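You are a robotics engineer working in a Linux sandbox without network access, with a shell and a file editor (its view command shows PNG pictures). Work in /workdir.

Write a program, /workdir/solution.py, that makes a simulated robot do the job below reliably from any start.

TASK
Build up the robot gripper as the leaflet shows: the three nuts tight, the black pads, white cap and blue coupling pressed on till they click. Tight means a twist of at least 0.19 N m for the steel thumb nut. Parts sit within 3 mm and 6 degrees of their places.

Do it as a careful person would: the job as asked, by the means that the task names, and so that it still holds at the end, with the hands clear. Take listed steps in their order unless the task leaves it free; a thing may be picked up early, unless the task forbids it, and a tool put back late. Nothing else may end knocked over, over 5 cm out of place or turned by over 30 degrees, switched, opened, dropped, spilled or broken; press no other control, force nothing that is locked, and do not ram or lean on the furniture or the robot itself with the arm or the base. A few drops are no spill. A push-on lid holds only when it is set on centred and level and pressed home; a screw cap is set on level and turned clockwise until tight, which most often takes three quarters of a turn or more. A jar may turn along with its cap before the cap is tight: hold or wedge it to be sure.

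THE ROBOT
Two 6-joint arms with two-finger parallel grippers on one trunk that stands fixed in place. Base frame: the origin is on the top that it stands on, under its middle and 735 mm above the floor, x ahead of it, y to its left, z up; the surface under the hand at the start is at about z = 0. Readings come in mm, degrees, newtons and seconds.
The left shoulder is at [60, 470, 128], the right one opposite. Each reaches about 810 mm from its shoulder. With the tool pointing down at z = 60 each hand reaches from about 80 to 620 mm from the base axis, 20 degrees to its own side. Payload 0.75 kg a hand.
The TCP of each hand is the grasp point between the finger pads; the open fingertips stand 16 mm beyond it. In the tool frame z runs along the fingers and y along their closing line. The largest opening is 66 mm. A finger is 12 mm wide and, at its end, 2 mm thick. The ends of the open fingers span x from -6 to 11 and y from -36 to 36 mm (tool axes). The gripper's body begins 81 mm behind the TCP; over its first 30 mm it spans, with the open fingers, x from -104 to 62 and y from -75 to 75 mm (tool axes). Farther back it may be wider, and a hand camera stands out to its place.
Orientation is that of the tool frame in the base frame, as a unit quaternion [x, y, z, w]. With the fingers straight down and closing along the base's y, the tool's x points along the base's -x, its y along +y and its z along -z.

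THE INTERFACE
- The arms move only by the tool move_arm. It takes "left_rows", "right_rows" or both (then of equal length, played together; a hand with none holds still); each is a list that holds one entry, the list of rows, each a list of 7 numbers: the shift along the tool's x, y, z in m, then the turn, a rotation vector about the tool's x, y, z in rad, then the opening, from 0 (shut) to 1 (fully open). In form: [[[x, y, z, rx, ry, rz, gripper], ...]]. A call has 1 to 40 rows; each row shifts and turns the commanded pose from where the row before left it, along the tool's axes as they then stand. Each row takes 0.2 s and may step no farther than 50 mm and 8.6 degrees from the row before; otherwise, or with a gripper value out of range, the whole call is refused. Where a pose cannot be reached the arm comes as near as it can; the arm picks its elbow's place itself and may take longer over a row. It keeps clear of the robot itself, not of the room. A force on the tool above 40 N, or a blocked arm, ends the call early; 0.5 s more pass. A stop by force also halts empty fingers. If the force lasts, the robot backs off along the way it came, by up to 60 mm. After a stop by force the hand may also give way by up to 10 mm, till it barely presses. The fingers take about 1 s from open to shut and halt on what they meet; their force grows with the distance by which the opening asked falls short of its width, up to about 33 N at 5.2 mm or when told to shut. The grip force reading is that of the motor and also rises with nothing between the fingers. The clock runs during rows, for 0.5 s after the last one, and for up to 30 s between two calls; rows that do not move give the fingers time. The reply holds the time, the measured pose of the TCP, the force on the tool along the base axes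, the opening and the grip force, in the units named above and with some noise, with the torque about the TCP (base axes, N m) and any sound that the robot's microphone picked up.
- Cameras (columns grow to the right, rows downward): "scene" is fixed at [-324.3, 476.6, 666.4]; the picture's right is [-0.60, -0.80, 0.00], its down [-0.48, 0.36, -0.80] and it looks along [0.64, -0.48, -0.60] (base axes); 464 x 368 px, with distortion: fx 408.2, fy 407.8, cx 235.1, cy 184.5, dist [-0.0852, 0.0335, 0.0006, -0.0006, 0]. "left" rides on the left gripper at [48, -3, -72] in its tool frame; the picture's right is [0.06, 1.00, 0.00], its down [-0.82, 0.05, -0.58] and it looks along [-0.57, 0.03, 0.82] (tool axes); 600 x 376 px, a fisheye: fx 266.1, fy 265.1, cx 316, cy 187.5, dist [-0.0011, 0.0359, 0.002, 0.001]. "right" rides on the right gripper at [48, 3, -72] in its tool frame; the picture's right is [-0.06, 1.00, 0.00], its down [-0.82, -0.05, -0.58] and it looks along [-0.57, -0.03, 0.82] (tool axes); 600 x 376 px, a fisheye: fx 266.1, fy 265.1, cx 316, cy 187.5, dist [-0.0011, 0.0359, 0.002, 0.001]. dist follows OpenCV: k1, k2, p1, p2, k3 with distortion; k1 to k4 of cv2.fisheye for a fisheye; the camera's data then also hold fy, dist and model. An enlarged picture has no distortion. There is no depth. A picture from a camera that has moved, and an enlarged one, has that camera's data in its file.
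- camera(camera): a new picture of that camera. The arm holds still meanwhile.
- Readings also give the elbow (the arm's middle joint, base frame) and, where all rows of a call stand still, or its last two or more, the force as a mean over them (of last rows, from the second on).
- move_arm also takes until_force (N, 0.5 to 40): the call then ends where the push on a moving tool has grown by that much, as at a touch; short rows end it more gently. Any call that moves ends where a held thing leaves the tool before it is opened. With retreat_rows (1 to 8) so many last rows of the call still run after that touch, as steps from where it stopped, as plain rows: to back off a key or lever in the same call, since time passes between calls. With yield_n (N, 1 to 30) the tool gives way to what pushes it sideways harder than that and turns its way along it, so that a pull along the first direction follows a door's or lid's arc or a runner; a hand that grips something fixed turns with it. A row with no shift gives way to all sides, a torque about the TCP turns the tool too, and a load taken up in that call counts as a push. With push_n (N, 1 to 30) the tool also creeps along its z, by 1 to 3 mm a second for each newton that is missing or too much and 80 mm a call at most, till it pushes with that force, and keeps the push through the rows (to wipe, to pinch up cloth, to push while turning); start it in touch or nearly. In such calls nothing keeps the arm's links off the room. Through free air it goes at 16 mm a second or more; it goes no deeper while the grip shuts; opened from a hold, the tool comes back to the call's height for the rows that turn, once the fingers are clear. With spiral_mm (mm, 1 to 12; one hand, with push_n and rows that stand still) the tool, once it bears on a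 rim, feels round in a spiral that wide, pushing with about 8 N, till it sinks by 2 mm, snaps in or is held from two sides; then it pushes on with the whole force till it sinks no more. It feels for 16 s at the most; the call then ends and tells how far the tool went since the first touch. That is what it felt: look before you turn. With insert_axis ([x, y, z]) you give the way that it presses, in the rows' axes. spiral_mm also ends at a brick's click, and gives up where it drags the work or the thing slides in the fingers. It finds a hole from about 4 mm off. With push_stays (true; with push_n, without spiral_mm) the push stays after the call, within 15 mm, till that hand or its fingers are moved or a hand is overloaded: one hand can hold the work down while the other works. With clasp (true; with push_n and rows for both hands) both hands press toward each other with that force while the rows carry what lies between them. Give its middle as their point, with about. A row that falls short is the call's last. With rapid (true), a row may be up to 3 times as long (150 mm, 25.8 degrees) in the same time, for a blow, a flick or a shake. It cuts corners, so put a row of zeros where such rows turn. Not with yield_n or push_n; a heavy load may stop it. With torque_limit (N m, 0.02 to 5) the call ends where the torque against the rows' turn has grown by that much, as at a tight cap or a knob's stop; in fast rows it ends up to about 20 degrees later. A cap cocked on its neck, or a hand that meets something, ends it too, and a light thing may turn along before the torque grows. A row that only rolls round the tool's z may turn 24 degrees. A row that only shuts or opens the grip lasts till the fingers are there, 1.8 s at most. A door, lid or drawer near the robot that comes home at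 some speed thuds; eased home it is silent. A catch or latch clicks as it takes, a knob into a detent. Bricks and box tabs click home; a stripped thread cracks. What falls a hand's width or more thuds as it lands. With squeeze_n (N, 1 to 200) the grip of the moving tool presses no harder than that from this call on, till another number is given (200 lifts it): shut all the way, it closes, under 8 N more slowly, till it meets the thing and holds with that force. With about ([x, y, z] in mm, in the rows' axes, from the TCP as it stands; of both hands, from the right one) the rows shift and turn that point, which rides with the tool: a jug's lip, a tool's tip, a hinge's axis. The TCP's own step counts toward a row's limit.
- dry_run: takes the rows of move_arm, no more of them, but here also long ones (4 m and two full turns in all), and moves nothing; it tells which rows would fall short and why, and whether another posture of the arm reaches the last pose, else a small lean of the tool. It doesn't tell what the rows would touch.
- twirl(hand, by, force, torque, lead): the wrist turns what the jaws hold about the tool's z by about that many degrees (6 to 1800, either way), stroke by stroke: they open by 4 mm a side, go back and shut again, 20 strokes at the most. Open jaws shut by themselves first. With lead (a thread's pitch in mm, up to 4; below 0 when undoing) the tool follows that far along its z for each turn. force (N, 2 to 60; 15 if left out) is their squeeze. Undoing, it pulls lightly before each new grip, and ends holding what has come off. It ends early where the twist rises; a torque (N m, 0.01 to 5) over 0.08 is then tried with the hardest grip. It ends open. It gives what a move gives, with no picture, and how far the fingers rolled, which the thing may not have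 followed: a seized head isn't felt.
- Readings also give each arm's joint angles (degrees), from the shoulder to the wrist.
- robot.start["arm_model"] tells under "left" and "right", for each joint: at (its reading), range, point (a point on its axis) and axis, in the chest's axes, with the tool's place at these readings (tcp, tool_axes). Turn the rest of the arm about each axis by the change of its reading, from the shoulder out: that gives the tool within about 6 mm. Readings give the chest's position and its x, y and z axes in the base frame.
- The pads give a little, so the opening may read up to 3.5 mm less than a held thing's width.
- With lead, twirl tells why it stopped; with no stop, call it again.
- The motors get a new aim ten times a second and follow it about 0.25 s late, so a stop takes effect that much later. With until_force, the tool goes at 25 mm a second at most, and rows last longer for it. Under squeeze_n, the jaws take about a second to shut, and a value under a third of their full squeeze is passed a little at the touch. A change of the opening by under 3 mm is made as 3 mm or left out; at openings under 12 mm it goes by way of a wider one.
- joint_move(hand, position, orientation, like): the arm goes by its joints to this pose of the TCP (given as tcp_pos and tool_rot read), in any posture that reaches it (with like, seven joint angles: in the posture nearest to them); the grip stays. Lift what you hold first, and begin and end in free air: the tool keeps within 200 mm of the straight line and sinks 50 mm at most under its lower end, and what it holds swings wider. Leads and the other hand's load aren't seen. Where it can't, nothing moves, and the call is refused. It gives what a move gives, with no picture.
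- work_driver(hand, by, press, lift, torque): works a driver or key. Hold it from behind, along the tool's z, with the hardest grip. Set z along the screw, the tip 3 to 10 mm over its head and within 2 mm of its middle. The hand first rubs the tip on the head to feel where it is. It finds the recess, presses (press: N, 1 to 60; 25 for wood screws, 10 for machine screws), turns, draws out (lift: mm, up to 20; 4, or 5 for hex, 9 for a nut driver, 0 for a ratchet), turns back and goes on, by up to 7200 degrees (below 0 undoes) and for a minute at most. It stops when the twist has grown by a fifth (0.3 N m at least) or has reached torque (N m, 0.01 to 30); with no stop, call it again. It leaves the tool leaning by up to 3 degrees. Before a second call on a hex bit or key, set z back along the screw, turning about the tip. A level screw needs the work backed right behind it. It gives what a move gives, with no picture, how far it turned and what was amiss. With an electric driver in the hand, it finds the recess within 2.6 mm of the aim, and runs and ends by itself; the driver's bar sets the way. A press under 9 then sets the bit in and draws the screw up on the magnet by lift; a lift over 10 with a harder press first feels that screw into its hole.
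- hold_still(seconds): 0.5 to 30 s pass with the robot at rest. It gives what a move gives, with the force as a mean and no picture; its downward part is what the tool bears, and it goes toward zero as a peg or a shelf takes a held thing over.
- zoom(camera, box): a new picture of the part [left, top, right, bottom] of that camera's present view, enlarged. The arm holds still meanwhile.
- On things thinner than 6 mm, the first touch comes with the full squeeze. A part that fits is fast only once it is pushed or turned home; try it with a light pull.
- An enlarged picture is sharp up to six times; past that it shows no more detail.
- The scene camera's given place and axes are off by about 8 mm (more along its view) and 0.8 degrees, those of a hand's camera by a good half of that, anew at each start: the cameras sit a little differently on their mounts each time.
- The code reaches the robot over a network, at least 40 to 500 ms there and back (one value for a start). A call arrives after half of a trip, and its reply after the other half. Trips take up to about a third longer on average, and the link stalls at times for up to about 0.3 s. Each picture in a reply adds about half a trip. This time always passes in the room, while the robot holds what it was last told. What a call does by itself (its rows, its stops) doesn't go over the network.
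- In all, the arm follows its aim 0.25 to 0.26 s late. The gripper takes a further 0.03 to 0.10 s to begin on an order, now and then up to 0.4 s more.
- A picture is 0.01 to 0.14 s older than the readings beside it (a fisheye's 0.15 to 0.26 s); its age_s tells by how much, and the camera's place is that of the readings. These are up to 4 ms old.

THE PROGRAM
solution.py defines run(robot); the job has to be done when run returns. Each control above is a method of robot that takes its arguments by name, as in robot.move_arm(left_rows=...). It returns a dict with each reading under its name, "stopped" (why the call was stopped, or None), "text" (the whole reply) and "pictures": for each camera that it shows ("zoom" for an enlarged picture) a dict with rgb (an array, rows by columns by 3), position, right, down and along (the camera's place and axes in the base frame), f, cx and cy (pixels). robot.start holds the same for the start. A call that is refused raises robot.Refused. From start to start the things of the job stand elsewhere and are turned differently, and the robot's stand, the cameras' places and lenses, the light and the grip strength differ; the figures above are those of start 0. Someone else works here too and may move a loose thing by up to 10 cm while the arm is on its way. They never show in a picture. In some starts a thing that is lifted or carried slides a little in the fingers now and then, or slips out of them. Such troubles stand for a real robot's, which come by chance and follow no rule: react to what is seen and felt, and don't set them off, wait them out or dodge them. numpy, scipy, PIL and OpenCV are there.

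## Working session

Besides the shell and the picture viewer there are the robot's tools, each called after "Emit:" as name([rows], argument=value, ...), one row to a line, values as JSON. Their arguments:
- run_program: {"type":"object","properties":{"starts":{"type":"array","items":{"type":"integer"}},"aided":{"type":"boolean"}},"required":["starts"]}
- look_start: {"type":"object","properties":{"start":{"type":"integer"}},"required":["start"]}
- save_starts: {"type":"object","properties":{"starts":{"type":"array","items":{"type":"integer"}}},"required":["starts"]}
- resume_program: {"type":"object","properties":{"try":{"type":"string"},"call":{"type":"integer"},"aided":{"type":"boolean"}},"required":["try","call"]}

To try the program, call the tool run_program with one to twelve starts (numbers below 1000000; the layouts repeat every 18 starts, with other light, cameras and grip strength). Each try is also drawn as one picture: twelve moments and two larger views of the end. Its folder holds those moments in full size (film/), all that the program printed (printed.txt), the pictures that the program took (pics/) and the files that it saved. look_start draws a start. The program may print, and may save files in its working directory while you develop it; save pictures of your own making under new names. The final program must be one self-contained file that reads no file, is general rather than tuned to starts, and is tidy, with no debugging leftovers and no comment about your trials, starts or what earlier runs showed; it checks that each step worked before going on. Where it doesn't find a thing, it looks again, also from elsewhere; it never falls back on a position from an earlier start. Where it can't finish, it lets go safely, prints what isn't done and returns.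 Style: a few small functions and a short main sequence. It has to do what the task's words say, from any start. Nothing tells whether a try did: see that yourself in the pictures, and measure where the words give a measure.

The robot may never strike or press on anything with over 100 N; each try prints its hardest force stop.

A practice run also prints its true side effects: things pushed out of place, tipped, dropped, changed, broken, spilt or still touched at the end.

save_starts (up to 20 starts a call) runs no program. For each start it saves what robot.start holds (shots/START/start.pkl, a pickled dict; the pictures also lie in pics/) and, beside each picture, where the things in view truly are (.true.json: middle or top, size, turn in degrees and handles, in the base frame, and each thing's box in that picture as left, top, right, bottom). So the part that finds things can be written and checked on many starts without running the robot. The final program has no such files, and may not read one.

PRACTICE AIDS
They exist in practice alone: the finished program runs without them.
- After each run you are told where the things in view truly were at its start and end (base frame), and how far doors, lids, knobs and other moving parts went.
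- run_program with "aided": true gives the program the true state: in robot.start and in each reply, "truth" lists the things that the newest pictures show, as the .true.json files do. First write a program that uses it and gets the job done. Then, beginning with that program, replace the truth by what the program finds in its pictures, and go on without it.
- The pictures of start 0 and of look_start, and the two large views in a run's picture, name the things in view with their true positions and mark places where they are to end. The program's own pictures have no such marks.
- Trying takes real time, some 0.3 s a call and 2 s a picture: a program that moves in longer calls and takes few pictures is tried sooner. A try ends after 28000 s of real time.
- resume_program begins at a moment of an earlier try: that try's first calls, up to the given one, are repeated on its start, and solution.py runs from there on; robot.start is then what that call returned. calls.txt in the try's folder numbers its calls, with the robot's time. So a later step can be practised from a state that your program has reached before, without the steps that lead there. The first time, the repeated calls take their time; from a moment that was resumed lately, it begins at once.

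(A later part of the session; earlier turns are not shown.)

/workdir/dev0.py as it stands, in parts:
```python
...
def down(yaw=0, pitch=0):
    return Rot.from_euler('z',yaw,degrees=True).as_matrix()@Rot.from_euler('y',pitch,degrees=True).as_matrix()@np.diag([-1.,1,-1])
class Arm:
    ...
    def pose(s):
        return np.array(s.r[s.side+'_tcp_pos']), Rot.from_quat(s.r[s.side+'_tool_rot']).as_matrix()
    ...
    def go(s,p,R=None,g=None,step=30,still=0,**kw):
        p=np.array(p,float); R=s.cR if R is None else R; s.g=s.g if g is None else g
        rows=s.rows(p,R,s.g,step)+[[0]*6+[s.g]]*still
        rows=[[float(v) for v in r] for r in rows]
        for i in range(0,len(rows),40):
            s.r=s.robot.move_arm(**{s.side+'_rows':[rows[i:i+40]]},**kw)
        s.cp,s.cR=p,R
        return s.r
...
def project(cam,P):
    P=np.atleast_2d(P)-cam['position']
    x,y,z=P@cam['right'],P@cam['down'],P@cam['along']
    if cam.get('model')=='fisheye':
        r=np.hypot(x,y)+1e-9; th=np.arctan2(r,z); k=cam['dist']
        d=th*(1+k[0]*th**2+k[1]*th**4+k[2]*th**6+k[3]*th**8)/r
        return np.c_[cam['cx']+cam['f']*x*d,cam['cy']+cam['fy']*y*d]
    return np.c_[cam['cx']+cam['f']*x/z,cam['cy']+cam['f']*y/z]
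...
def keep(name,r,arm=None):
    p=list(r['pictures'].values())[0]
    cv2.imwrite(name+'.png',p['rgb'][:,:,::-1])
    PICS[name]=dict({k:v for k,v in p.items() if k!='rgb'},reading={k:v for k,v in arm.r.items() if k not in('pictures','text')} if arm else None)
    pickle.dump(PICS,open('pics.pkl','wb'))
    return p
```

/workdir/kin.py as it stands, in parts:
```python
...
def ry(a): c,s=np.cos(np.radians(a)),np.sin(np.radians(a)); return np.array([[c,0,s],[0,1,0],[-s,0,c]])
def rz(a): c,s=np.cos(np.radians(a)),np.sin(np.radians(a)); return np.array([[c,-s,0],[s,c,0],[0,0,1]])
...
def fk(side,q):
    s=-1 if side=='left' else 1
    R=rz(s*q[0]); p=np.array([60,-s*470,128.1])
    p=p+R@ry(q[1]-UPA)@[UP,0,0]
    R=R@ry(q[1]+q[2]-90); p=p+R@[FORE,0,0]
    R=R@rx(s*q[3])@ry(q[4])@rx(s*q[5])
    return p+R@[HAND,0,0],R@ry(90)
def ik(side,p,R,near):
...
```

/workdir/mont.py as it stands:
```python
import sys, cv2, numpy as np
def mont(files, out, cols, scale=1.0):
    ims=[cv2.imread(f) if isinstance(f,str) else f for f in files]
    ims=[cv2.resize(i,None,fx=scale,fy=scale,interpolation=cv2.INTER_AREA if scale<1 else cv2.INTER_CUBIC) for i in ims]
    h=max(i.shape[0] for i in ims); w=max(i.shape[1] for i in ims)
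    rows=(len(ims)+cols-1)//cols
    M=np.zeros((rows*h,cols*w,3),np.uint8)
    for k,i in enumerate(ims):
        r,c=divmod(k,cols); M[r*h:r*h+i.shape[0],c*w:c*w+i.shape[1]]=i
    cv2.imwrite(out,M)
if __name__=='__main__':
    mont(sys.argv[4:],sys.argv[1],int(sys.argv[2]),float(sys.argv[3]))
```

Emit:
run_program(starts=[0])

```text
start 0: the program ran to its end; ended at 26 s after 17 calls; force stops 0; side effects: none; picture: runs/005_start0/film.png
truly, at the start (base frame, mm): base jaw middle [220.0, 97.0, 24.0], turned 54.0 degrees; brass dowel middle [421.0, 1.0, 11.0], turned -7.0 degrees; gripper finger middle [338.0, 81.0, 8.0], turned 155.0 degrees; base jaw middle [118.0, 67.0, 24.0], turned 112.0 degrees; brass dowel middle [414.0, -269.0, 11.0], turned 69.0 degrees; gripper finger middle [134.0, 195.0, 8.0], turned 8.0 degrees; base jaw middle [123.0, 291.0, 24.0], turned 121.0 degrees; brass dowel middle [401.0, -82.0, 11.0], turned -19.0 degrees; gripper finger middle [289.0, 229.0, 8.0], turned -119.0 degrees; ejector spring middle [406.0, 132.0, 13.0], turned 19.0 degrees; ejector star middle [482.0, 225.0, 4.0], turned 20.0 degrees; steel thumb nut middle [342.0, -416.0, 8.0], turned 156.0 degrees; grip pad middle [432.0, -189.0, 8.0], turned 59.0 degrees; steel thumb nut middle [448.0, -361.0, 8.0], turned 74.0 degrees; grip pad middle [351.0, -350.0, 8.0], turned -129.0 degrees; steel thumb nut middle [343.0, -165.0, 8.0], turned 56.0 degrees
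truly, at the end (base frame, mm): base jaw middle [220.0, 97.0, 24.0], turned 54.0 degrees; brass dowel middle [421.0, 1.0, 11.0], turned -7.0 degrees; gripper finger middle [338.0, 81.0, 8.0], turned 155.0 degrees; base jaw middle [118.0, 67.0, 24.0], turned 112.0 degrees; brass dowel middle [414.0, -269.0, 11.0], turned 69.0 degrees; gripper finger middle [134.0, 195.0, 8.0], turned 8.0 degrees; base jaw middle [123.0, 291.0, 24.0], turned 121.0 degrees; brass dowel middle [401.0, -82.0, 11.0], turned -19.0 degrees; gripper finger middle [289.0, 229.0, 8.0], turned -119.0 degrees; ejector spring middle [406.0, 132.0, 13.0], turned 19.0 degrees; ejector star middle [482.0, 225.0, 4.0], turned 20.0 degrees; steel thumb nut middle [342.0, -416.0, 8.0], turned 156.0 degrees; grip pad middle [432.0, -189.0, 8.0], turned 59.0 degrees; steel thumb nut middle [448.0, -361.0, 8.0], turned 74.0 degrees; grip pad middle [351.0, -350.0, 8.0], turned -129.0 degrees; steel thumb nut middle [343.0, -165.0, 8.0], turned 56.0 degrees
1 66.0 0.0
0.6 39.9 0.1
0.3 20.1 0.1
0.0 0.0 25.4
[ 41.17 -15.66 128.92  63.01  43.79 -88.05]
 t 13.3 cmd [250. 140. 200.] err [-0.3  0.   0.3] rot [-0.34 -0.25  0.04] F [2.0, -3.6, 1.0] w 66.0 None [] [41.3, -15.7, 0.0, 129.1, 63.6, 43.4, -88.7]
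 t 16.0 cmd [ 250. -150.  130.] err [ 2.2 -0.4 -1.2] rot [-0.11 -0.11  0.  ] F [2.3, 4.0, 1.2] w 65.7 None [] [59.0, 5.4, 0.0, 102.5, -0.1, 72.1, 59.0]
 t 18.9 cmd [ 250. -150.  130.] err [ 1.9 -0.5 -1.4] rot [-0.11 -0.11 -0.11] F [1.9, 2.5, -0.2] w 20.4 None [] [59.1, 5.4, 0.0, 102.6, -0.1, 72.1, 59.1]
 t 23.2 cmd [ 250. -150.  130.] err [ 0.4 -0.6 -1.2] rot [-0.24  0.08 -0.4 ] F [1.3, 2.8, 0.4] w 65.7 None [] [59.2, 5.4, 0.0, 102.6, -0.1, 72.3, -30.4]
 t 25.9 cmd [ 250. -150.  130.] err [ 0.1 -0.6 -1.1] rot [-0.32  0.   -0.16] F [3.2, 3.1, -0.3] w 20.1 None [] [59.3, 5.4, 0.0, 102.6, -0.2, 72.3, -30.5]
```

```bash
cd /workdir/runs/005*; python3 ../../mont.py ../../v/a.png 3 1 g0_10.png g90_10.png g0_3.png f10.png f3.png f0.png
```

```text
(no output)
```

View /workdir/v/a.png

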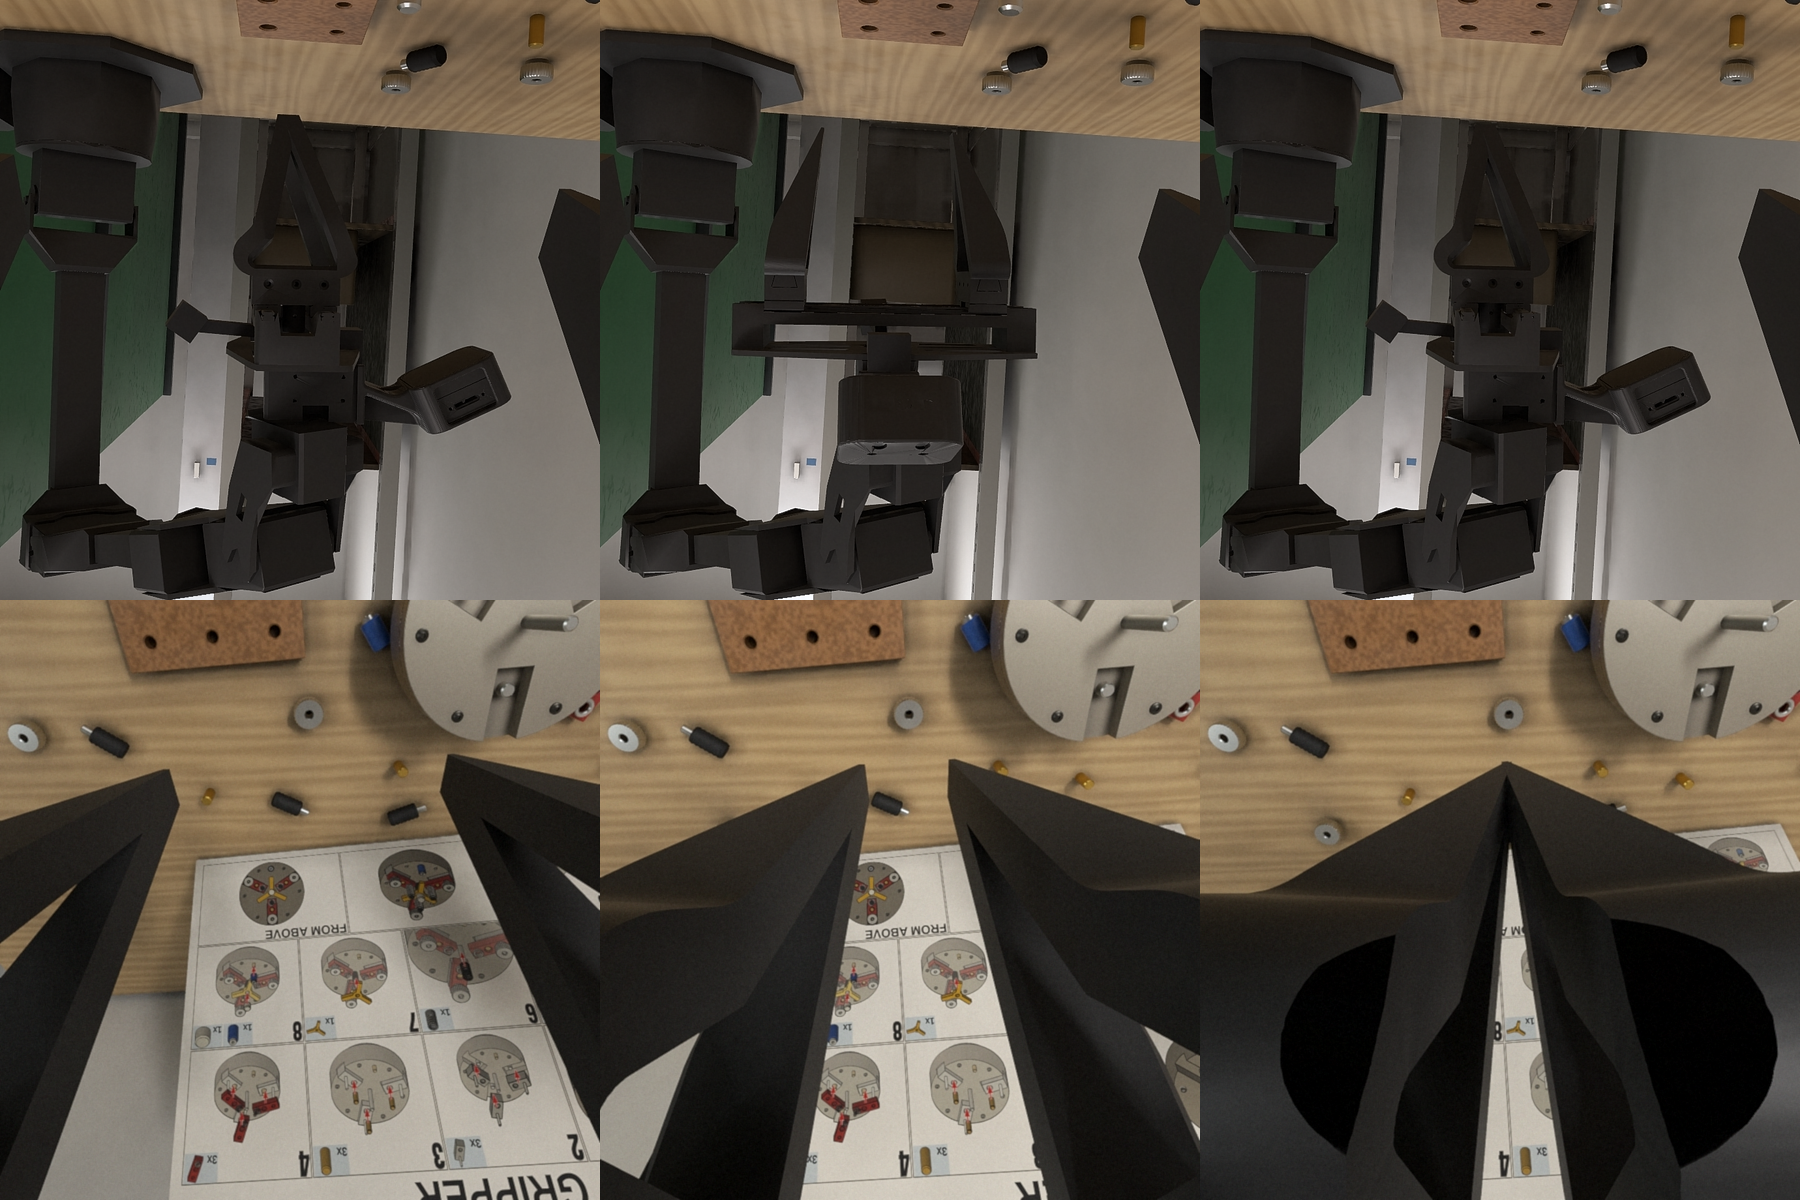

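```bash
cd /workdir; cat > ba0.py <<'E'
import pickle, numpy as np
from kin import *
from scipy.optimize import least_squares
np.set_printoptions(precision=2, suppress=True, linewidth=200)
P=pickle.load(open('runs/004_start0/pics.pkl','rb'))
# body frame: slot 0 along +x, nipple along -x
def pts(s):
    Rs,As,rn,hn,hp,ri,w,R,rp,hpin,d=s
    D={}
    for k in range(3):
        M=rz(120*k)
        D[f's{k}+']=M@rz(As)@[Rs,0,1.5]; D[f's{k}-']=M@rz(-As)@[Rs,0,1.5]
        D[f'i{k}+']=M@[ri,w/2,0]; D[f'i{k}-']=M@[ri,-w/2,0]
        D[f'o{k}+']=M@[np.sqrt(R*R-w*w/4),w/2,0]; D[f'o{k}-']=M@[np.sqrt(R*R-w*w/4),-w/2,0]
        D[f'p{k}']=M@[rp,0,hpin]
    D['n']=np.array([-rn,0,hn]); D['c']=np.array([0,0,hp])
    return D
obs={0:{'s2-':(212,145),'s1+':(416,126),'s1-':(507,320),'s0+':(416,457),'s0-':(249,471),'s2+':(146,352),'n':(314,126),'c':(333,367),'i0-':(298,400),'i0+':(360,394),'p0':(330,427),'p1':(424,255),'p2':(217,273),'i1+':(370,253),'i1-':(404,314),'i2-':(271,263),'i2+':(246,328),'o2-':(128,190),'o2+':(107,267),'o1+':(505,155),'o1-':(537,225)},
2:{'s2-':(187,60),'s1+':(439,36),'s1-':(567,289),'s0+':(452,485),'s0-':(224,501),'s2+':(93,327),'n':(312,15),'c':(333,283),'i0-':(291,397),'i0+':(374,391),'p0':(334,442),'p1':(455,208),'p2':(190,231),'i1+':(384,198),'i2-':(259,209),'i2+':(222,298),'o2-':(83,117),'o2+':(52,214),'o1+':(552,72),'o0-':(302,556),'o0+':(380,550)},
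3:{'s2+':(173,180),'s2-':(508,144),'s0-':(116,405),'s0+':(265,554),'s1-':(449,553),'n':(586,286),'c':(343,496),'p2':(339,232),'p0':(234,457),'p1':(473,449),'i2+':(293,308),'i2-':(394,301),'o2+':(263,48),'o2-':(396,29),'i0+':(295,472),'i1-':(407,468),'o1-':(540,540)},
4:{'s1+':(83,70),'s1-':(424,32),'s2-':(32,346),'s2+':(211,508),'s0-':(394,482),'s0+':(527,282),'n':(37,228),'c':(304,391),'p1':(264,132),'p2':(170,400),'p0':(411,369),'i1+':(222,220),'i1-':(324,207),'i2+':(237,409),'i0-':(350,393)},
5:{'s2-':(198,301),'s1+':(568,264),'n':(382,324),'c':(382,580),'p2':(222,389),'p1':(527,361),'s2+':(138,452),'s0-':(273,500),'s0+':(462,487),'i2-':(298,389),'i2+':(266,429),'i1+':(447,376),'o2-':(68,345)}}
del obs[3]['o1-']
def res(x):
    D=pts(x[:11]); out=[]; B=x[11:15]; 
    for j,(k,o) in enumerate(obs.items()):
        c=P[f'z{k}']; d=x[15+6*j:21+6*j]
        Rc=Rot.from_rotvec(np.radians(d[3:])).as_matrix()@np.array([c['right'],c['down'],c['along']]).T
        for n,uv in o.items():
            X=Rc.T@(rz(B[3])@D[n]+B[:3]-c['position']-d[:3])
            out+=[c['cx']+c['f']*X[0]/X[2]-uv[0],c['cy']+c['f']*X[1]/X[2]-uv[1]]
        out+=list(d[:3]/10)+list(d[3:]/3)
    out.append((x[6]-25)*5)
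    return np.array(out)
x0=np.r_[70,30,60,15,50,30,25,82,45,0,10, 300,-25,45,0, np.zeros(30)]
r=least_squares(res,x0,loss='soft_l1')
print(r.x[:11],r.x[11:15]); print(r.x[15:].reshape(-1,6)); print(np.abs(r.fun).max(),r.fun.std())
E
python3 ba0.py
```

```text
[67.17 32.   61.4  10.68 42.92 26.81 25.07 78.41 42.47 -3.7  90.37] [276.71 -13.76  64.94   1.64]
[[-0.05 -0.76 -0.53  1.69  2.55  0.27]
 [-2.03  1.56 -0.54  1.49  2.66  0.32]
 [-0.32  6.12 -2.33  1.57  2.43 -0.29]
 [-3.15 -3.63 -0.32  1.48  2.57 -0.11]
 [ 6.36 -2.69  3.92  1.03  2.7  -0.94]]
3.137812998464824 0.8558094735145738
```

```bash
cd /workdir/; python3 mont.py v/a.png 2 1 runs/002_start1/z5.png runs/002_start1/pics/000_left.png; cat runs/004*/pics/003_zoom.json; cat runs/005*/pics/002_zoom.json;  ls runs/004*/pics
```

```text
{"position": [261.9, -166.5, 328.6], "right": [0.0551, 0.9984, -0.0123], "down": [0.8224, -0.0384, 0.5676], "along": [0.5662, -0.0415, -0.8232], "f": 348.1, "cx": 302.2, "cy": 232.1, "age_s": 0.211}000_left.json
000_left.png
000_right.json
000_right.png
000_scene.json
000_scene.png
003_right.json
003_right.png
004_zoom.json
004_zoom.png
007_right.json
007_right.png
008_zoom.json
008_zoom.png
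010_right.json
010_right.png
011_zoom.json
011_zoom.png
014_right.json
014_right.png
015_zoom.json
015_zoom.png
017_right.json
017_right.png
018_zoom.json
018_zoom.png
021_right.json
021_right.png
022_zoom.json
022_zoom.pngcat: 'runs/004*/pics/003_zoom.json': No such file or directory
```

View /workdir/v/a.png

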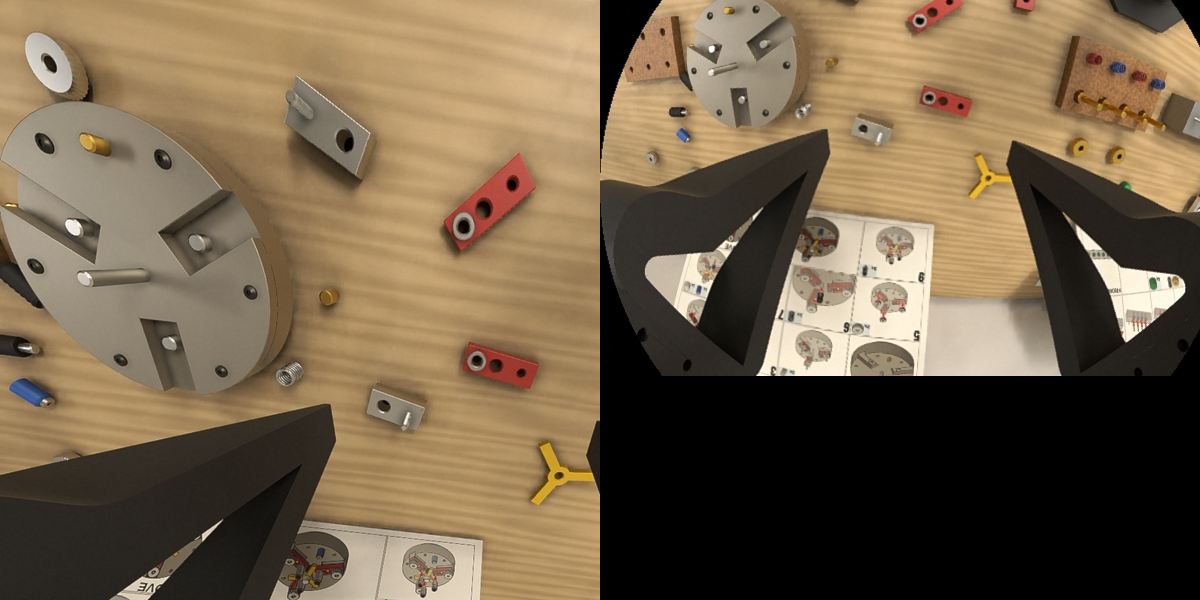

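```bash
cd /workdir; cat >> dev0.py <<'E'
LO=np.array([-175,-104,2,-175,-105,-175]); HI=np.array([175,70,178,175,126,175])
def reach(side,p,R):
    q=ik(side,np.array(p,float),R,None)
    return q is not None and (q>LO+3).all() and (q<HI-3).all() and q[2]>20
def aim(side,c,R,dist,off=20):
    cam=R@np.array([48,3 if side=='right' else -3,-72.])
    d=R@np.array([-np.sin(np.radians(off)),0,np.cos(np.radians(off))])
    return np.array(c)-d*dist-cam
def boxat(arm,c,half):
    p,R=arm.pose(); s=arm.side; st=arm.robot.start
    R0=Rot.from_quat(st[s+'_tool_rot']).as_matrix(); cam=dict(st['pictures'][s])
    for k in ('right','down','along'): cam[k]=R@R0.T@cam[k]
    cam['position']=p+R@R0.T@(cam['position']-st[s+'_tcp_pos'])
    u,v=project(cam,np.array(c,float))[0]
    u=int(np.clip(u,half,600-half)); v=int(np.clip(v,half,376-half))
    return [u-half,v-half,u+half,v+half]
E
cat kin.py dev0.py > solution.py; cat >> solution.py <<'E'
def run(robot):
    a=Arm(robot,'right'); b=Arm(robot,'left')
    L=[('jaw',(123,291,20),85),('finger',(289,229,8),85),('star',(482,225,4),95),('spring',(406,132,13),50)]
    Rr=[('dowel',(414,-269,10),50),('nut',(342,-416,8),50),('pad',(351,-350,8),60),('cap',(185,-70,8),70),('coup',(262,-115,8),70),('cork',(240,-235,10),140)]
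    for arm,lst in ((b,L),(a,Rr)):
        for n,c,half in lst:
            for k,(yaw,pitch) in enumerate([(0,12),(-60 if arm is b else 60,-25)]):
                R=down(yaw,pitch); p=aim(arm.side,c,R,165 if n not in('cork','coup','cap') else 200)
                if not reach(arm.side,p,R): print('no',n,k); continue
                arm.go(p+[0,0,0],R,still=1)
                keep(f'{n}{k}',robot.zoom(camera=arm.side,box=boxat(arm,c,half)),arm)
            arm.go([p[0],p[1],150])
        arm.go([250,300 if arm is b else -300,200],down())
E
```

```text
(no output)
```

Emit:
run_program(starts=[0])

```text
start 0: the program ran to its end; ended at 77 s after 52 calls; force stops 0; side effects: none; picture: runs/006_start0/film.png
truly, at the start (base frame, mm): base jaw middle [220.0, 97.0, 24.0], turned 54.0 degrees; brass dowel middle [421.0, 1.0, 11.0], turned -7.0 degrees; gripper finger middle [338.0, 81.0, 8.0], turned 155.0 degrees; base jaw middle [118.0, 67.0, 24.0], turned 112.0 degrees; brass dowel middle [414.0, -269.0, 11.0], turned 69.0 degrees; gripper finger middle [134.0, 195.0, 8.0], turned 8.0 degrees; base jaw middle [123.0, 291.0, 24.0], turned 121.0 degrees; brass dowel middle [401.0, -82.0, 11.0], turned -19.0 degrees; gripper finger middle [289.0, 229.0, 8.0], turned -119.0 degrees; ejector spring middle [406.0, 132.0, 13.0], turned 19.0 degrees; ejector star middle [482.0, 225.0, 4.0], turned 20.0 degrees; steel thumb nut middle [342.0, -416.0, 8.0], turned 156.0 degrees; grip pad middle [432.0, -189.0, 8.0], turned 59.0 degrees; steel thumb nut middle [448.0, -361.0, 8.0], turned 74.0 degrees; grip pad middle [351.0, -350.0, 8.0], turned -129.0 degrees; steel thumb nut middle [343.0, -165.0, 8.0], turned 56.0 degrees
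truly, at the end (base frame, mm): base jaw middle [220.0, 97.0, 24.0], turned 54.0 degrees; brass dowel middle [421.0, 1.0, 11.0], turned -7.0 degrees; gripper finger middle [338.0, 81.0, 8.0], turned 155.0 degrees; base jaw middle [118.0, 67.0, 24.0], turned 112.0 degrees; brass dowel middle [414.0, -269.0, 11.0], turned 69.0 degrees; gripper finger middle [134.0, 195.0, 8.0], turned 8.0 degrees; base jaw middle [123.0, 291.0, 24.0], turned 121.0 degrees; brass dowel middle [401.0, -82.0, 11.0], turned -19.0 degrees; gripper finger middle [289.0, 229.0, 8.0], turned -119.0 degrees; ejector spring middle [406.0, 132.0, 13.0], turned 19.0 degrees; ejector star middle [482.0, 225.0, 4.0], turned 20.0 degrees; steel thumb nut middle [342.0, -416.0, 8.0], turned 156.0 degrees; grip pad middle [432.0, -189.0, 8.0], turned 59.0 degrees; steel thumb nut middle [448.0, -361.0, 8.0], turned 74.0 degrees; grip pad middle [351.0, -350.0, 8.0], turned -129.0 degrees; steel thumb nut middle [343.0, -165.0, 8.0], turned 56.0 degrees
```

```bash
cd /workdir/runs/006*; ls; python3 ../../mont.py ../../v/a.png 4 0.8 {jaw,finger,star,spring,dowel,nut}?.png;  python3 ../../mont.py ../../v/b.png 4 0.8 {pad,cap,coup,cork}?.png
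```

```text
calls.txt
cap0.png
cap1.png
cork0.png
cork1.png
coup0.png
coup1.png
dowel0.png
dowel1.png
film
film.png
finger0.png
finger1.png
jaw0.png
jaw1.png
nut0.png
nut1.png
pad0.png
pad1.png
pics
pics.pkl
printed.txt
solution.py
spring0.png
spring1.png
star0.png
star1.png
```

View /workdir/v/a.png

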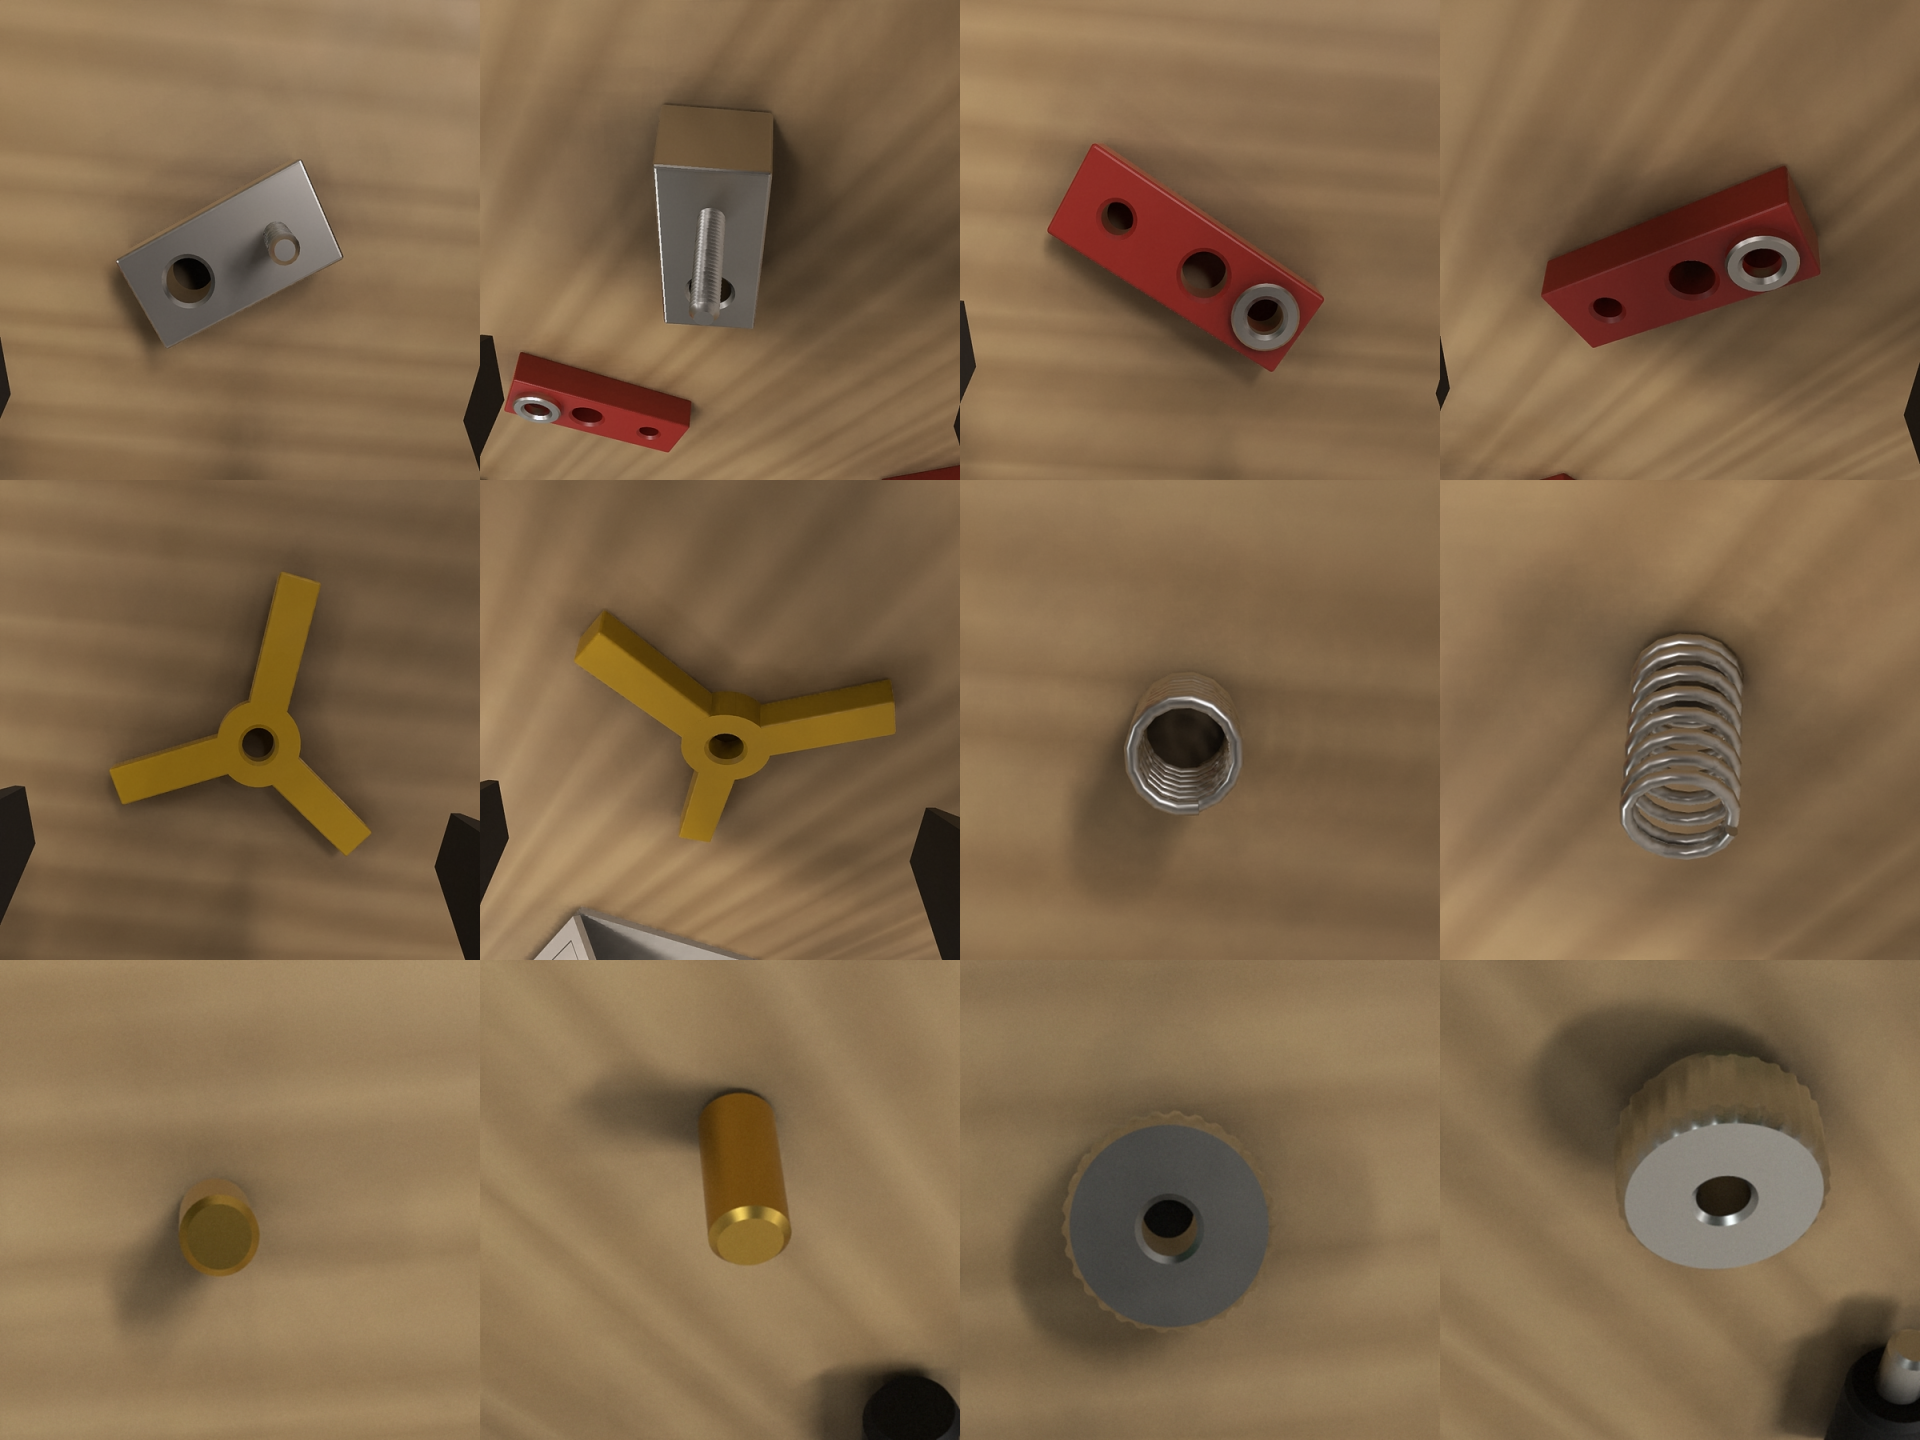

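View /workdir/v/b.png

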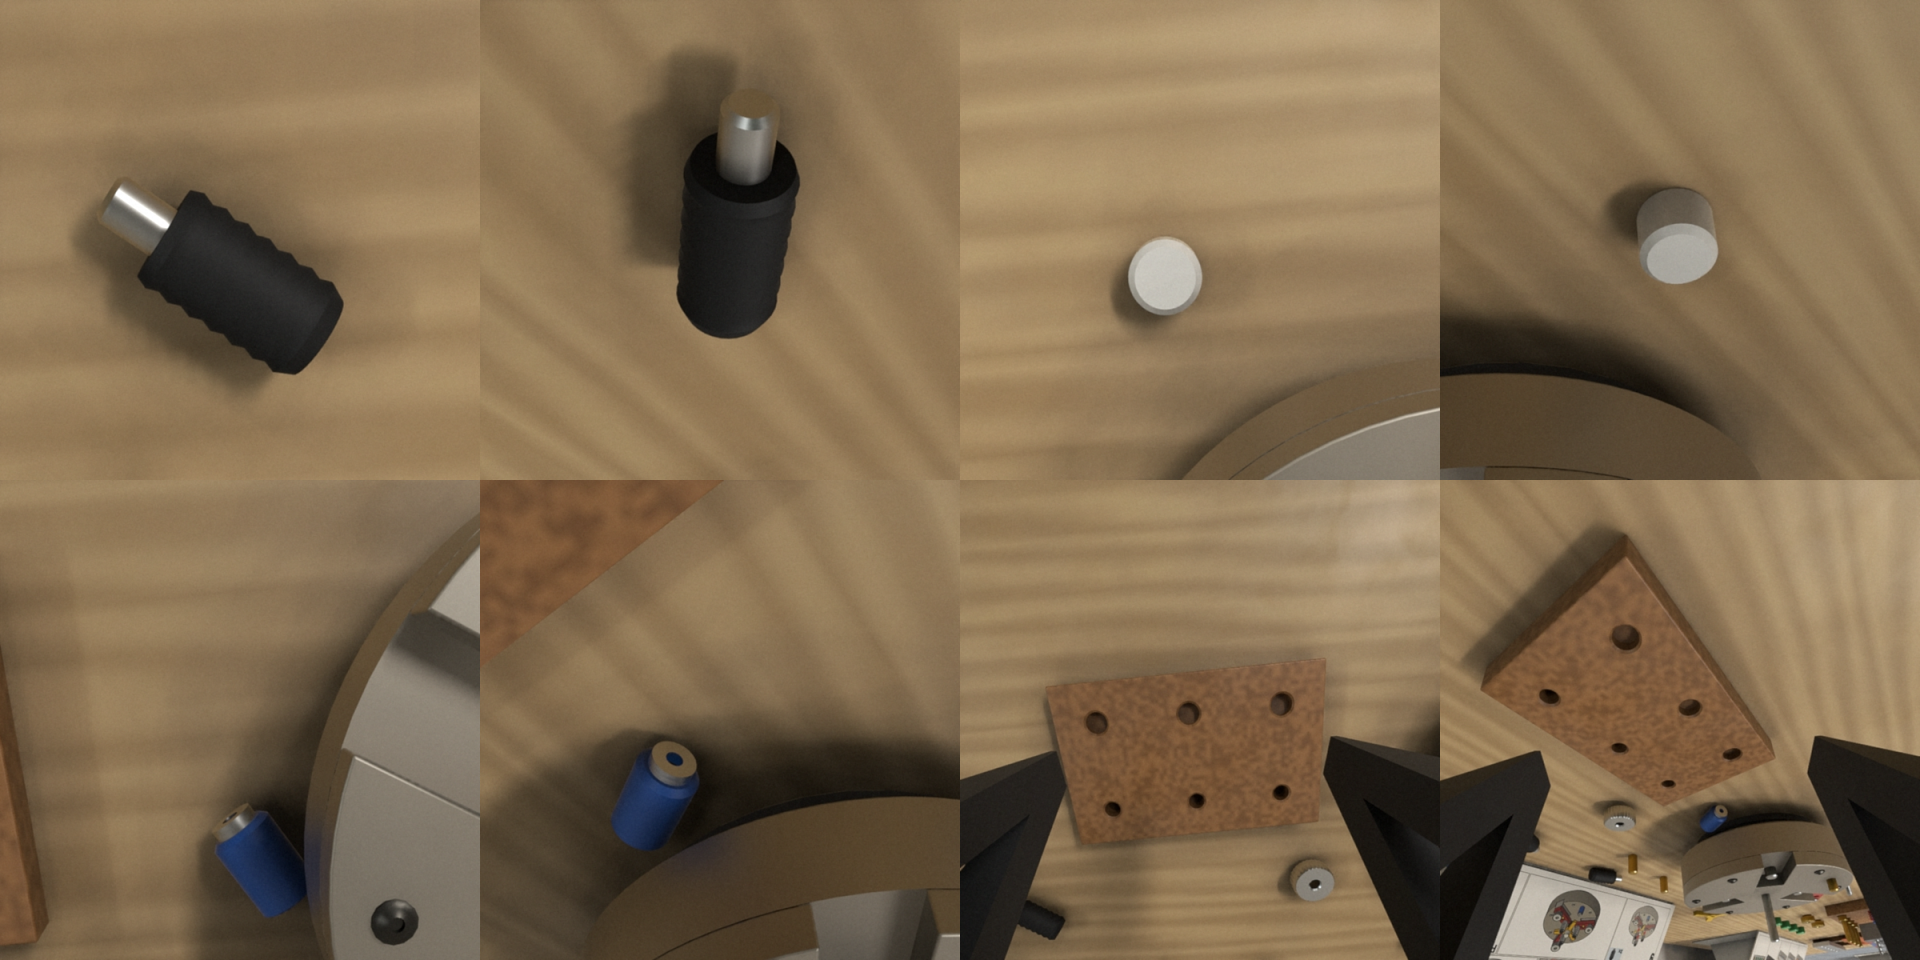

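```bash
cd /workdir; cat kin.py dev0.py > solution.py; cat >> solution.py <<'E'
def run(robot):
    rng=np.random.default_rng(1)
    a=Arm(robot,'right'); b=Arm(robot,'left')
    c=np.array([277,-14,50.])
    b.go([250,300,200],down())
    for arm in (a,b):
        s=1 if arm is a else -1
        k=0
        while k<26:
            az=rng.uniform(-110,110)+s*50; tilt=rng.uniform(0,40)*(k%2); ta=rng.uniform(0,360)
            R=rz(ta)@ry(tilt)@rz(-ta)@down(az)
            p=aim(arm.side,c+np.r_[rng.uniform(-25,25,2),0],R,rng.uniform(170,260),off=rng.uniform(8,16))
            pts=[p+R@np.array(v) for v in ([0,0,16],[62,0,-72],[-104,0,-100],[0,75,-81],[0,-75,-81],[0,0,-200])]
            q=ik(arm.side,p,R,None)
            if not reach(arm.side,p,R) or min(v[2] for v in pts)<125 or max(v[0] for v in pts)>480 or min(v[0] for v in pts)<110 or abs(q[3])>70 or q[4]<35 or q[4]>118 or abs(q[5])>160: continue
            q0=ik(arm.side,arm.cp,arm.cR,None)
            path=[fk(arm.side,q0+(q-q0)*t) for t in np.linspace(0,1,int(np.abs(q-q0).max()/25)+2)[1:]]
            rows=[]
            for pp,RR in path:
                rows+=arm.rows(pp,RR,1.0); arm.cp,arm.cR=pp,RR
            rows+=[[0]*6+[1.0]]
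            rows=[[float(v) for v in r] for r in rows]
            for i in range(0,len(rows),40): arm.r=robot.move_arm(**{arm.side+'_rows':[rows[i:i+40]]})
            arm.r['q0']=q0; arm.r['cmd']=(arm.cp,arm.cR)
            keep(f'{arm.side}{k}',robot.zoom(camera=arm.side,box=[200,0,432,232]),arm)
            k+=1
        arm.go(arm.cp+[0,0,30])
        q0=ik(arm.side,arm.cp,arm.cR,None); q=ik(arm.side,np.array([250,-300*s,200]),down(),None)
        for t in np.linspace(0,1,6)[1:]: arm.go(*fk(arm.side,q0+(q-q0)*t))
E
```

```text
(no output)
```

Emit:
run_program(starts=[0,1,3])

```text
start 0: the program ran to its end; ended at 188 s after 117 calls; force stops 0; side effects: none; picture: runs/007_start0/film.png
truly, at the start (base frame, mm): base jaw middle [220.0, 97.0, 24.0], turned 54.0 degrees; brass dowel middle [421.0, 1.0, 11.0], turned -7.0 degrees; gripper finger middle [338.0, 81.0, 8.0], turned 155.0 degrees; base jaw middle [118.0, 67.0, 24.0], turned 112.0 degrees; brass dowel middle [414.0, -269.0, 11.0], turned 69.0 degrees; gripper finger middle [134.0, 195.0, 8.0], turned 8.0 degrees; base jaw middle [123.0, 291.0, 24.0], turned 121.0 degrees; brass dowel middle [401.0, -82.0, 11.0], turned -19.0 degrees; gripper finger middle [289.0, 229.0, 8.0], turned -119.0 degrees; ejector spring middle [406.0, 132.0, 13.0], turned 19.0 degrees; ejector star middle [482.0, 225.0, 4.0], turned 20.0 degrees; steel thumb nut middle [342.0, -416.0, 8.0], turned 156.0 degrees; grip pad middle [432.0, -189.0, 8.0], turned 59.0 degrees; steel thumb nut middle [448.0, -361.0, 8.0], turned 74.0 degrees; grip pad middle [351.0, -350.0, 8.0], turned -129.0 degrees; steel thumb nut middle [343.0, -165.0, 8.0], turned 56.0 degrees
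truly, at the end (base frame, mm): base jaw middle [220.0, 97.0, 24.0], turned 54.0 degrees; brass dowel middle [421.0, 1.0, 11.0], turned -7.0 degrees; gripper finger middle [338.0, 81.0, 8.0], turned 155.0 degrees; base jaw middle [118.0, 67.0, 24.0], turned 112.0 degrees; brass dowel middle [414.0, -269.0, 11.0], turned 69.0 degrees; gripper finger middle [134.0, 195.0, 8.0], turned 8.0 degrees; base jaw middle [123.0, 291.0, 24.0], turned 121.0 degrees; brass dowel middle [401.0, -82.0, 11.0], turned -19.0 degrees; gripper finger middle [289.0, 229.0, 8.0], turned -119.0 degrees; ejector spring middle [406.0, 132.0, 13.0], turned 19.0 degrees; ejector star middle [482.0, 225.0, 4.0], turned 20.0 degrees; steel thumb nut middle [342.0, -416.0, 8.0], turned 156.0 degrees; grip pad middle [432.0, -189.0, 8.0], turned 59.0 degrees; steel thumb nut middle [448.0, -361.0, 8.0], turned 74.0 degrees; grip pad middle [351.0, -350.0, 8.0], turned -129.0 degrees; steel thumb nut middle [343.0, -165.0, 8.0], turned 56.0 degrees

start 1: the program ran to its end; ended at 176 s after 117 calls; force stops 0; side effects: none; picture: runs/007_start1/film.png
truly, at the start (base frame, mm): base jaw middle [374.0, 138.0, 24.0], turned 76.0 degrees; brass dowel middle [416.0, -14.0, 11.0], turned 96.0 degrees; gripper finger middle [328.0, 225.0, 8.0], turned 81.0 degrees; base jaw middle [195.0, 94.0, 24.0], turned -116.0 degrees; brass dowel middle [290.0, 85.0, 11.0], turned -114.0 degrees; gripper finger middle [221.0, 199.0, 8.0], turned 132.0 degrees; base jaw middle [79.0, 256.0, 24.0], turned 28.0 degrees; brass dowel middle [260.0, -126.0, 11.0], turned 5.0 degrees; gripper finger middle [168.0, 299.0, 8.0], turned 1.0 degrees; ejector spring middle [354.0, 46.0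, 13.0], turned -131.0 degrees; ejector star middle [429.0, 311.0, 4.0], turned -175.0 degrees; steel thumb nut middle [475.0, -195.0, 8.0], turned 110.0 degrees; grip pad middle [358.0, -191.0, 8.0], turned 89.0 degrees; steel thumb nut middle [449.0, -309.0, 8.0], turned -88.0 degrees; grip pad middle [199.0, -336.0, 8.0], turned 120.0 degrees; steel thumb nut middle [183.0, -70.0, 8.0], turned 154.0 degrees
truly, at the end (base frame, mm): base jaw middle [374.0, 138.0, 24.0], turned 76.0 degrees; gripper finger middle [328.0, 225.0, 8.0], turned 81.0 degrees; base jaw middle [195.0, 94.0, 24.0], turned -116.0 degrees; brass dowel middle [290.0, 85.0, 11.0], turned -114.0 degrees; gripper finger middle [221.0, 199.0, 8.0], turned 132.0 degrees; base jaw middle [79.0, 256.0, 24.0], turned 28.0 degrees; brass dowel middle [260.0, -126.0, 11.0], turned 5.0 degrees; gripper finger middle [168.0, 299.0, 8.0], turned 1.0 degrees; ejector spring middle [354.0, 46.0, 13.0], turned -131.0 degrees; ejector star middle [429.0, 311.0, 4.0], turned -175.0 degrees; steel thumb nut middle [475.0, -195.0, 8.0], turned 110.0 degrees; grip pad middle [358.0, -191.0, 8.0], turned 89.0 degrees; steel thumb nut middle [449.0, -309.0, 8.0], turned -88.0 degrees; grip pad middle [199.0, -336.0, 8.0], turned 120.0 degrees; steel thumb nut middle [183.0, -70.0, 8.0], turned 154.0 degrees; grip pad middle [312.0, -151.0, 8.0], turned 41.0 degrees

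start 3: the program ran to its end; ended at 177 s after 117 calls; force stops 0; side effects: none; picture: runs/007_start3/film.png
truly, at the start (base frame, mm): base jaw middle [441.0, 113.0, 24.0], turned -62.0 degrees; brass dowel middle [455.0, -151.0, 11.0], turned -41.0 degrees; gripper finger middle [88.0, -123.0, 8.0], turned 17.0 degrees; base jaw middle [87.0, 160.0, 24.0], turned -94.0 degrees; brass dowel middle [341.0, -342.0, 11.0], turned 128.0 degrees; gripper finger middle [200.0, 139.0, 8.0], turned 70.0 degrees; base jaw middle [317.0, 247.0, 24.0], turned -124.0 degrees; brass dowel middle [241.0, -130.0, 11.0], turned 117.0 degrees; gripper finger middle [352.0, 173.0, 8.0], turned -86.0 degrees; ejector spring middle [289.0, -361.0, 13.0], turned 48.0 degrees; ejector star middle [392.0, -104.0, 4.0], turned -105.0 degrees; steel thumb nut middle [167.0, 22.0, 8.0], turned -153.0 degrees; grip pad middle [445.0, -363.0, 8.0], turned 129.0 degrees; steel thumb nut middle [333.0, -225.0, 8.0], turned -179.0 degrees; grip pad middle [474.0, -310.0, 8.0], turned -112.0 degrees; steel thumb nut middle [443.0, -210.0, 8.0], turned 44.0 degrees
truly, at the end (base frame, mm): base jaw middle [441.0, 113.0, 24.0], turned -62.0 degrees; brass dowel middle [455.0, -151.0, 11.0], turned -41.0 degrees; gripper finger middle [88.0, -123.0, 8.0], turned 17.0 degrees; base jaw middle [87.0, 160.0, 24.0], turned -94.0 degrees; brass dowel middle [341.0, -342.0, 11.0], turned 128.0 degrees; gripper finger middle [200.0, 139.0, 8.0], turned 70.0 degrees; base jaw middle [317.0, 247.0, 24.0], turned -124.0 degrees; brass dowel middle [241.0, -130.0, 11.0], turned 117.0 degrees; gripper finger middle [352.0, 173.0, 8.0], turned -86.0 degrees; ejector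 spring middle [289.0, -361.0, 13.0], turned 48.0 degrees; ejector star middle [392.0, -104.0, 4.0], turned -105.0 degrees; steel thumb nut middle [167.0, 22.0, 8.0], turned -153.0 degrees; grip pad middle [445.0, -363.0, 8.0], turned 129.0 degrees; steel thumb nut middle [333.0, -225.0, 8.0], turned -179.0 degrees; grip pad middle [474.0, -310.0, 8.0], turned -112.0 degrees; steel thumb nut middle [443.0, -210.0, 8.0], turned 44.0 degrees
```

```bash
cd /workdir; ls runs
```

```text
002_start1
003_start0
004_start0
005_start0
006_start0
007_start0
007_start1
007_start3
```

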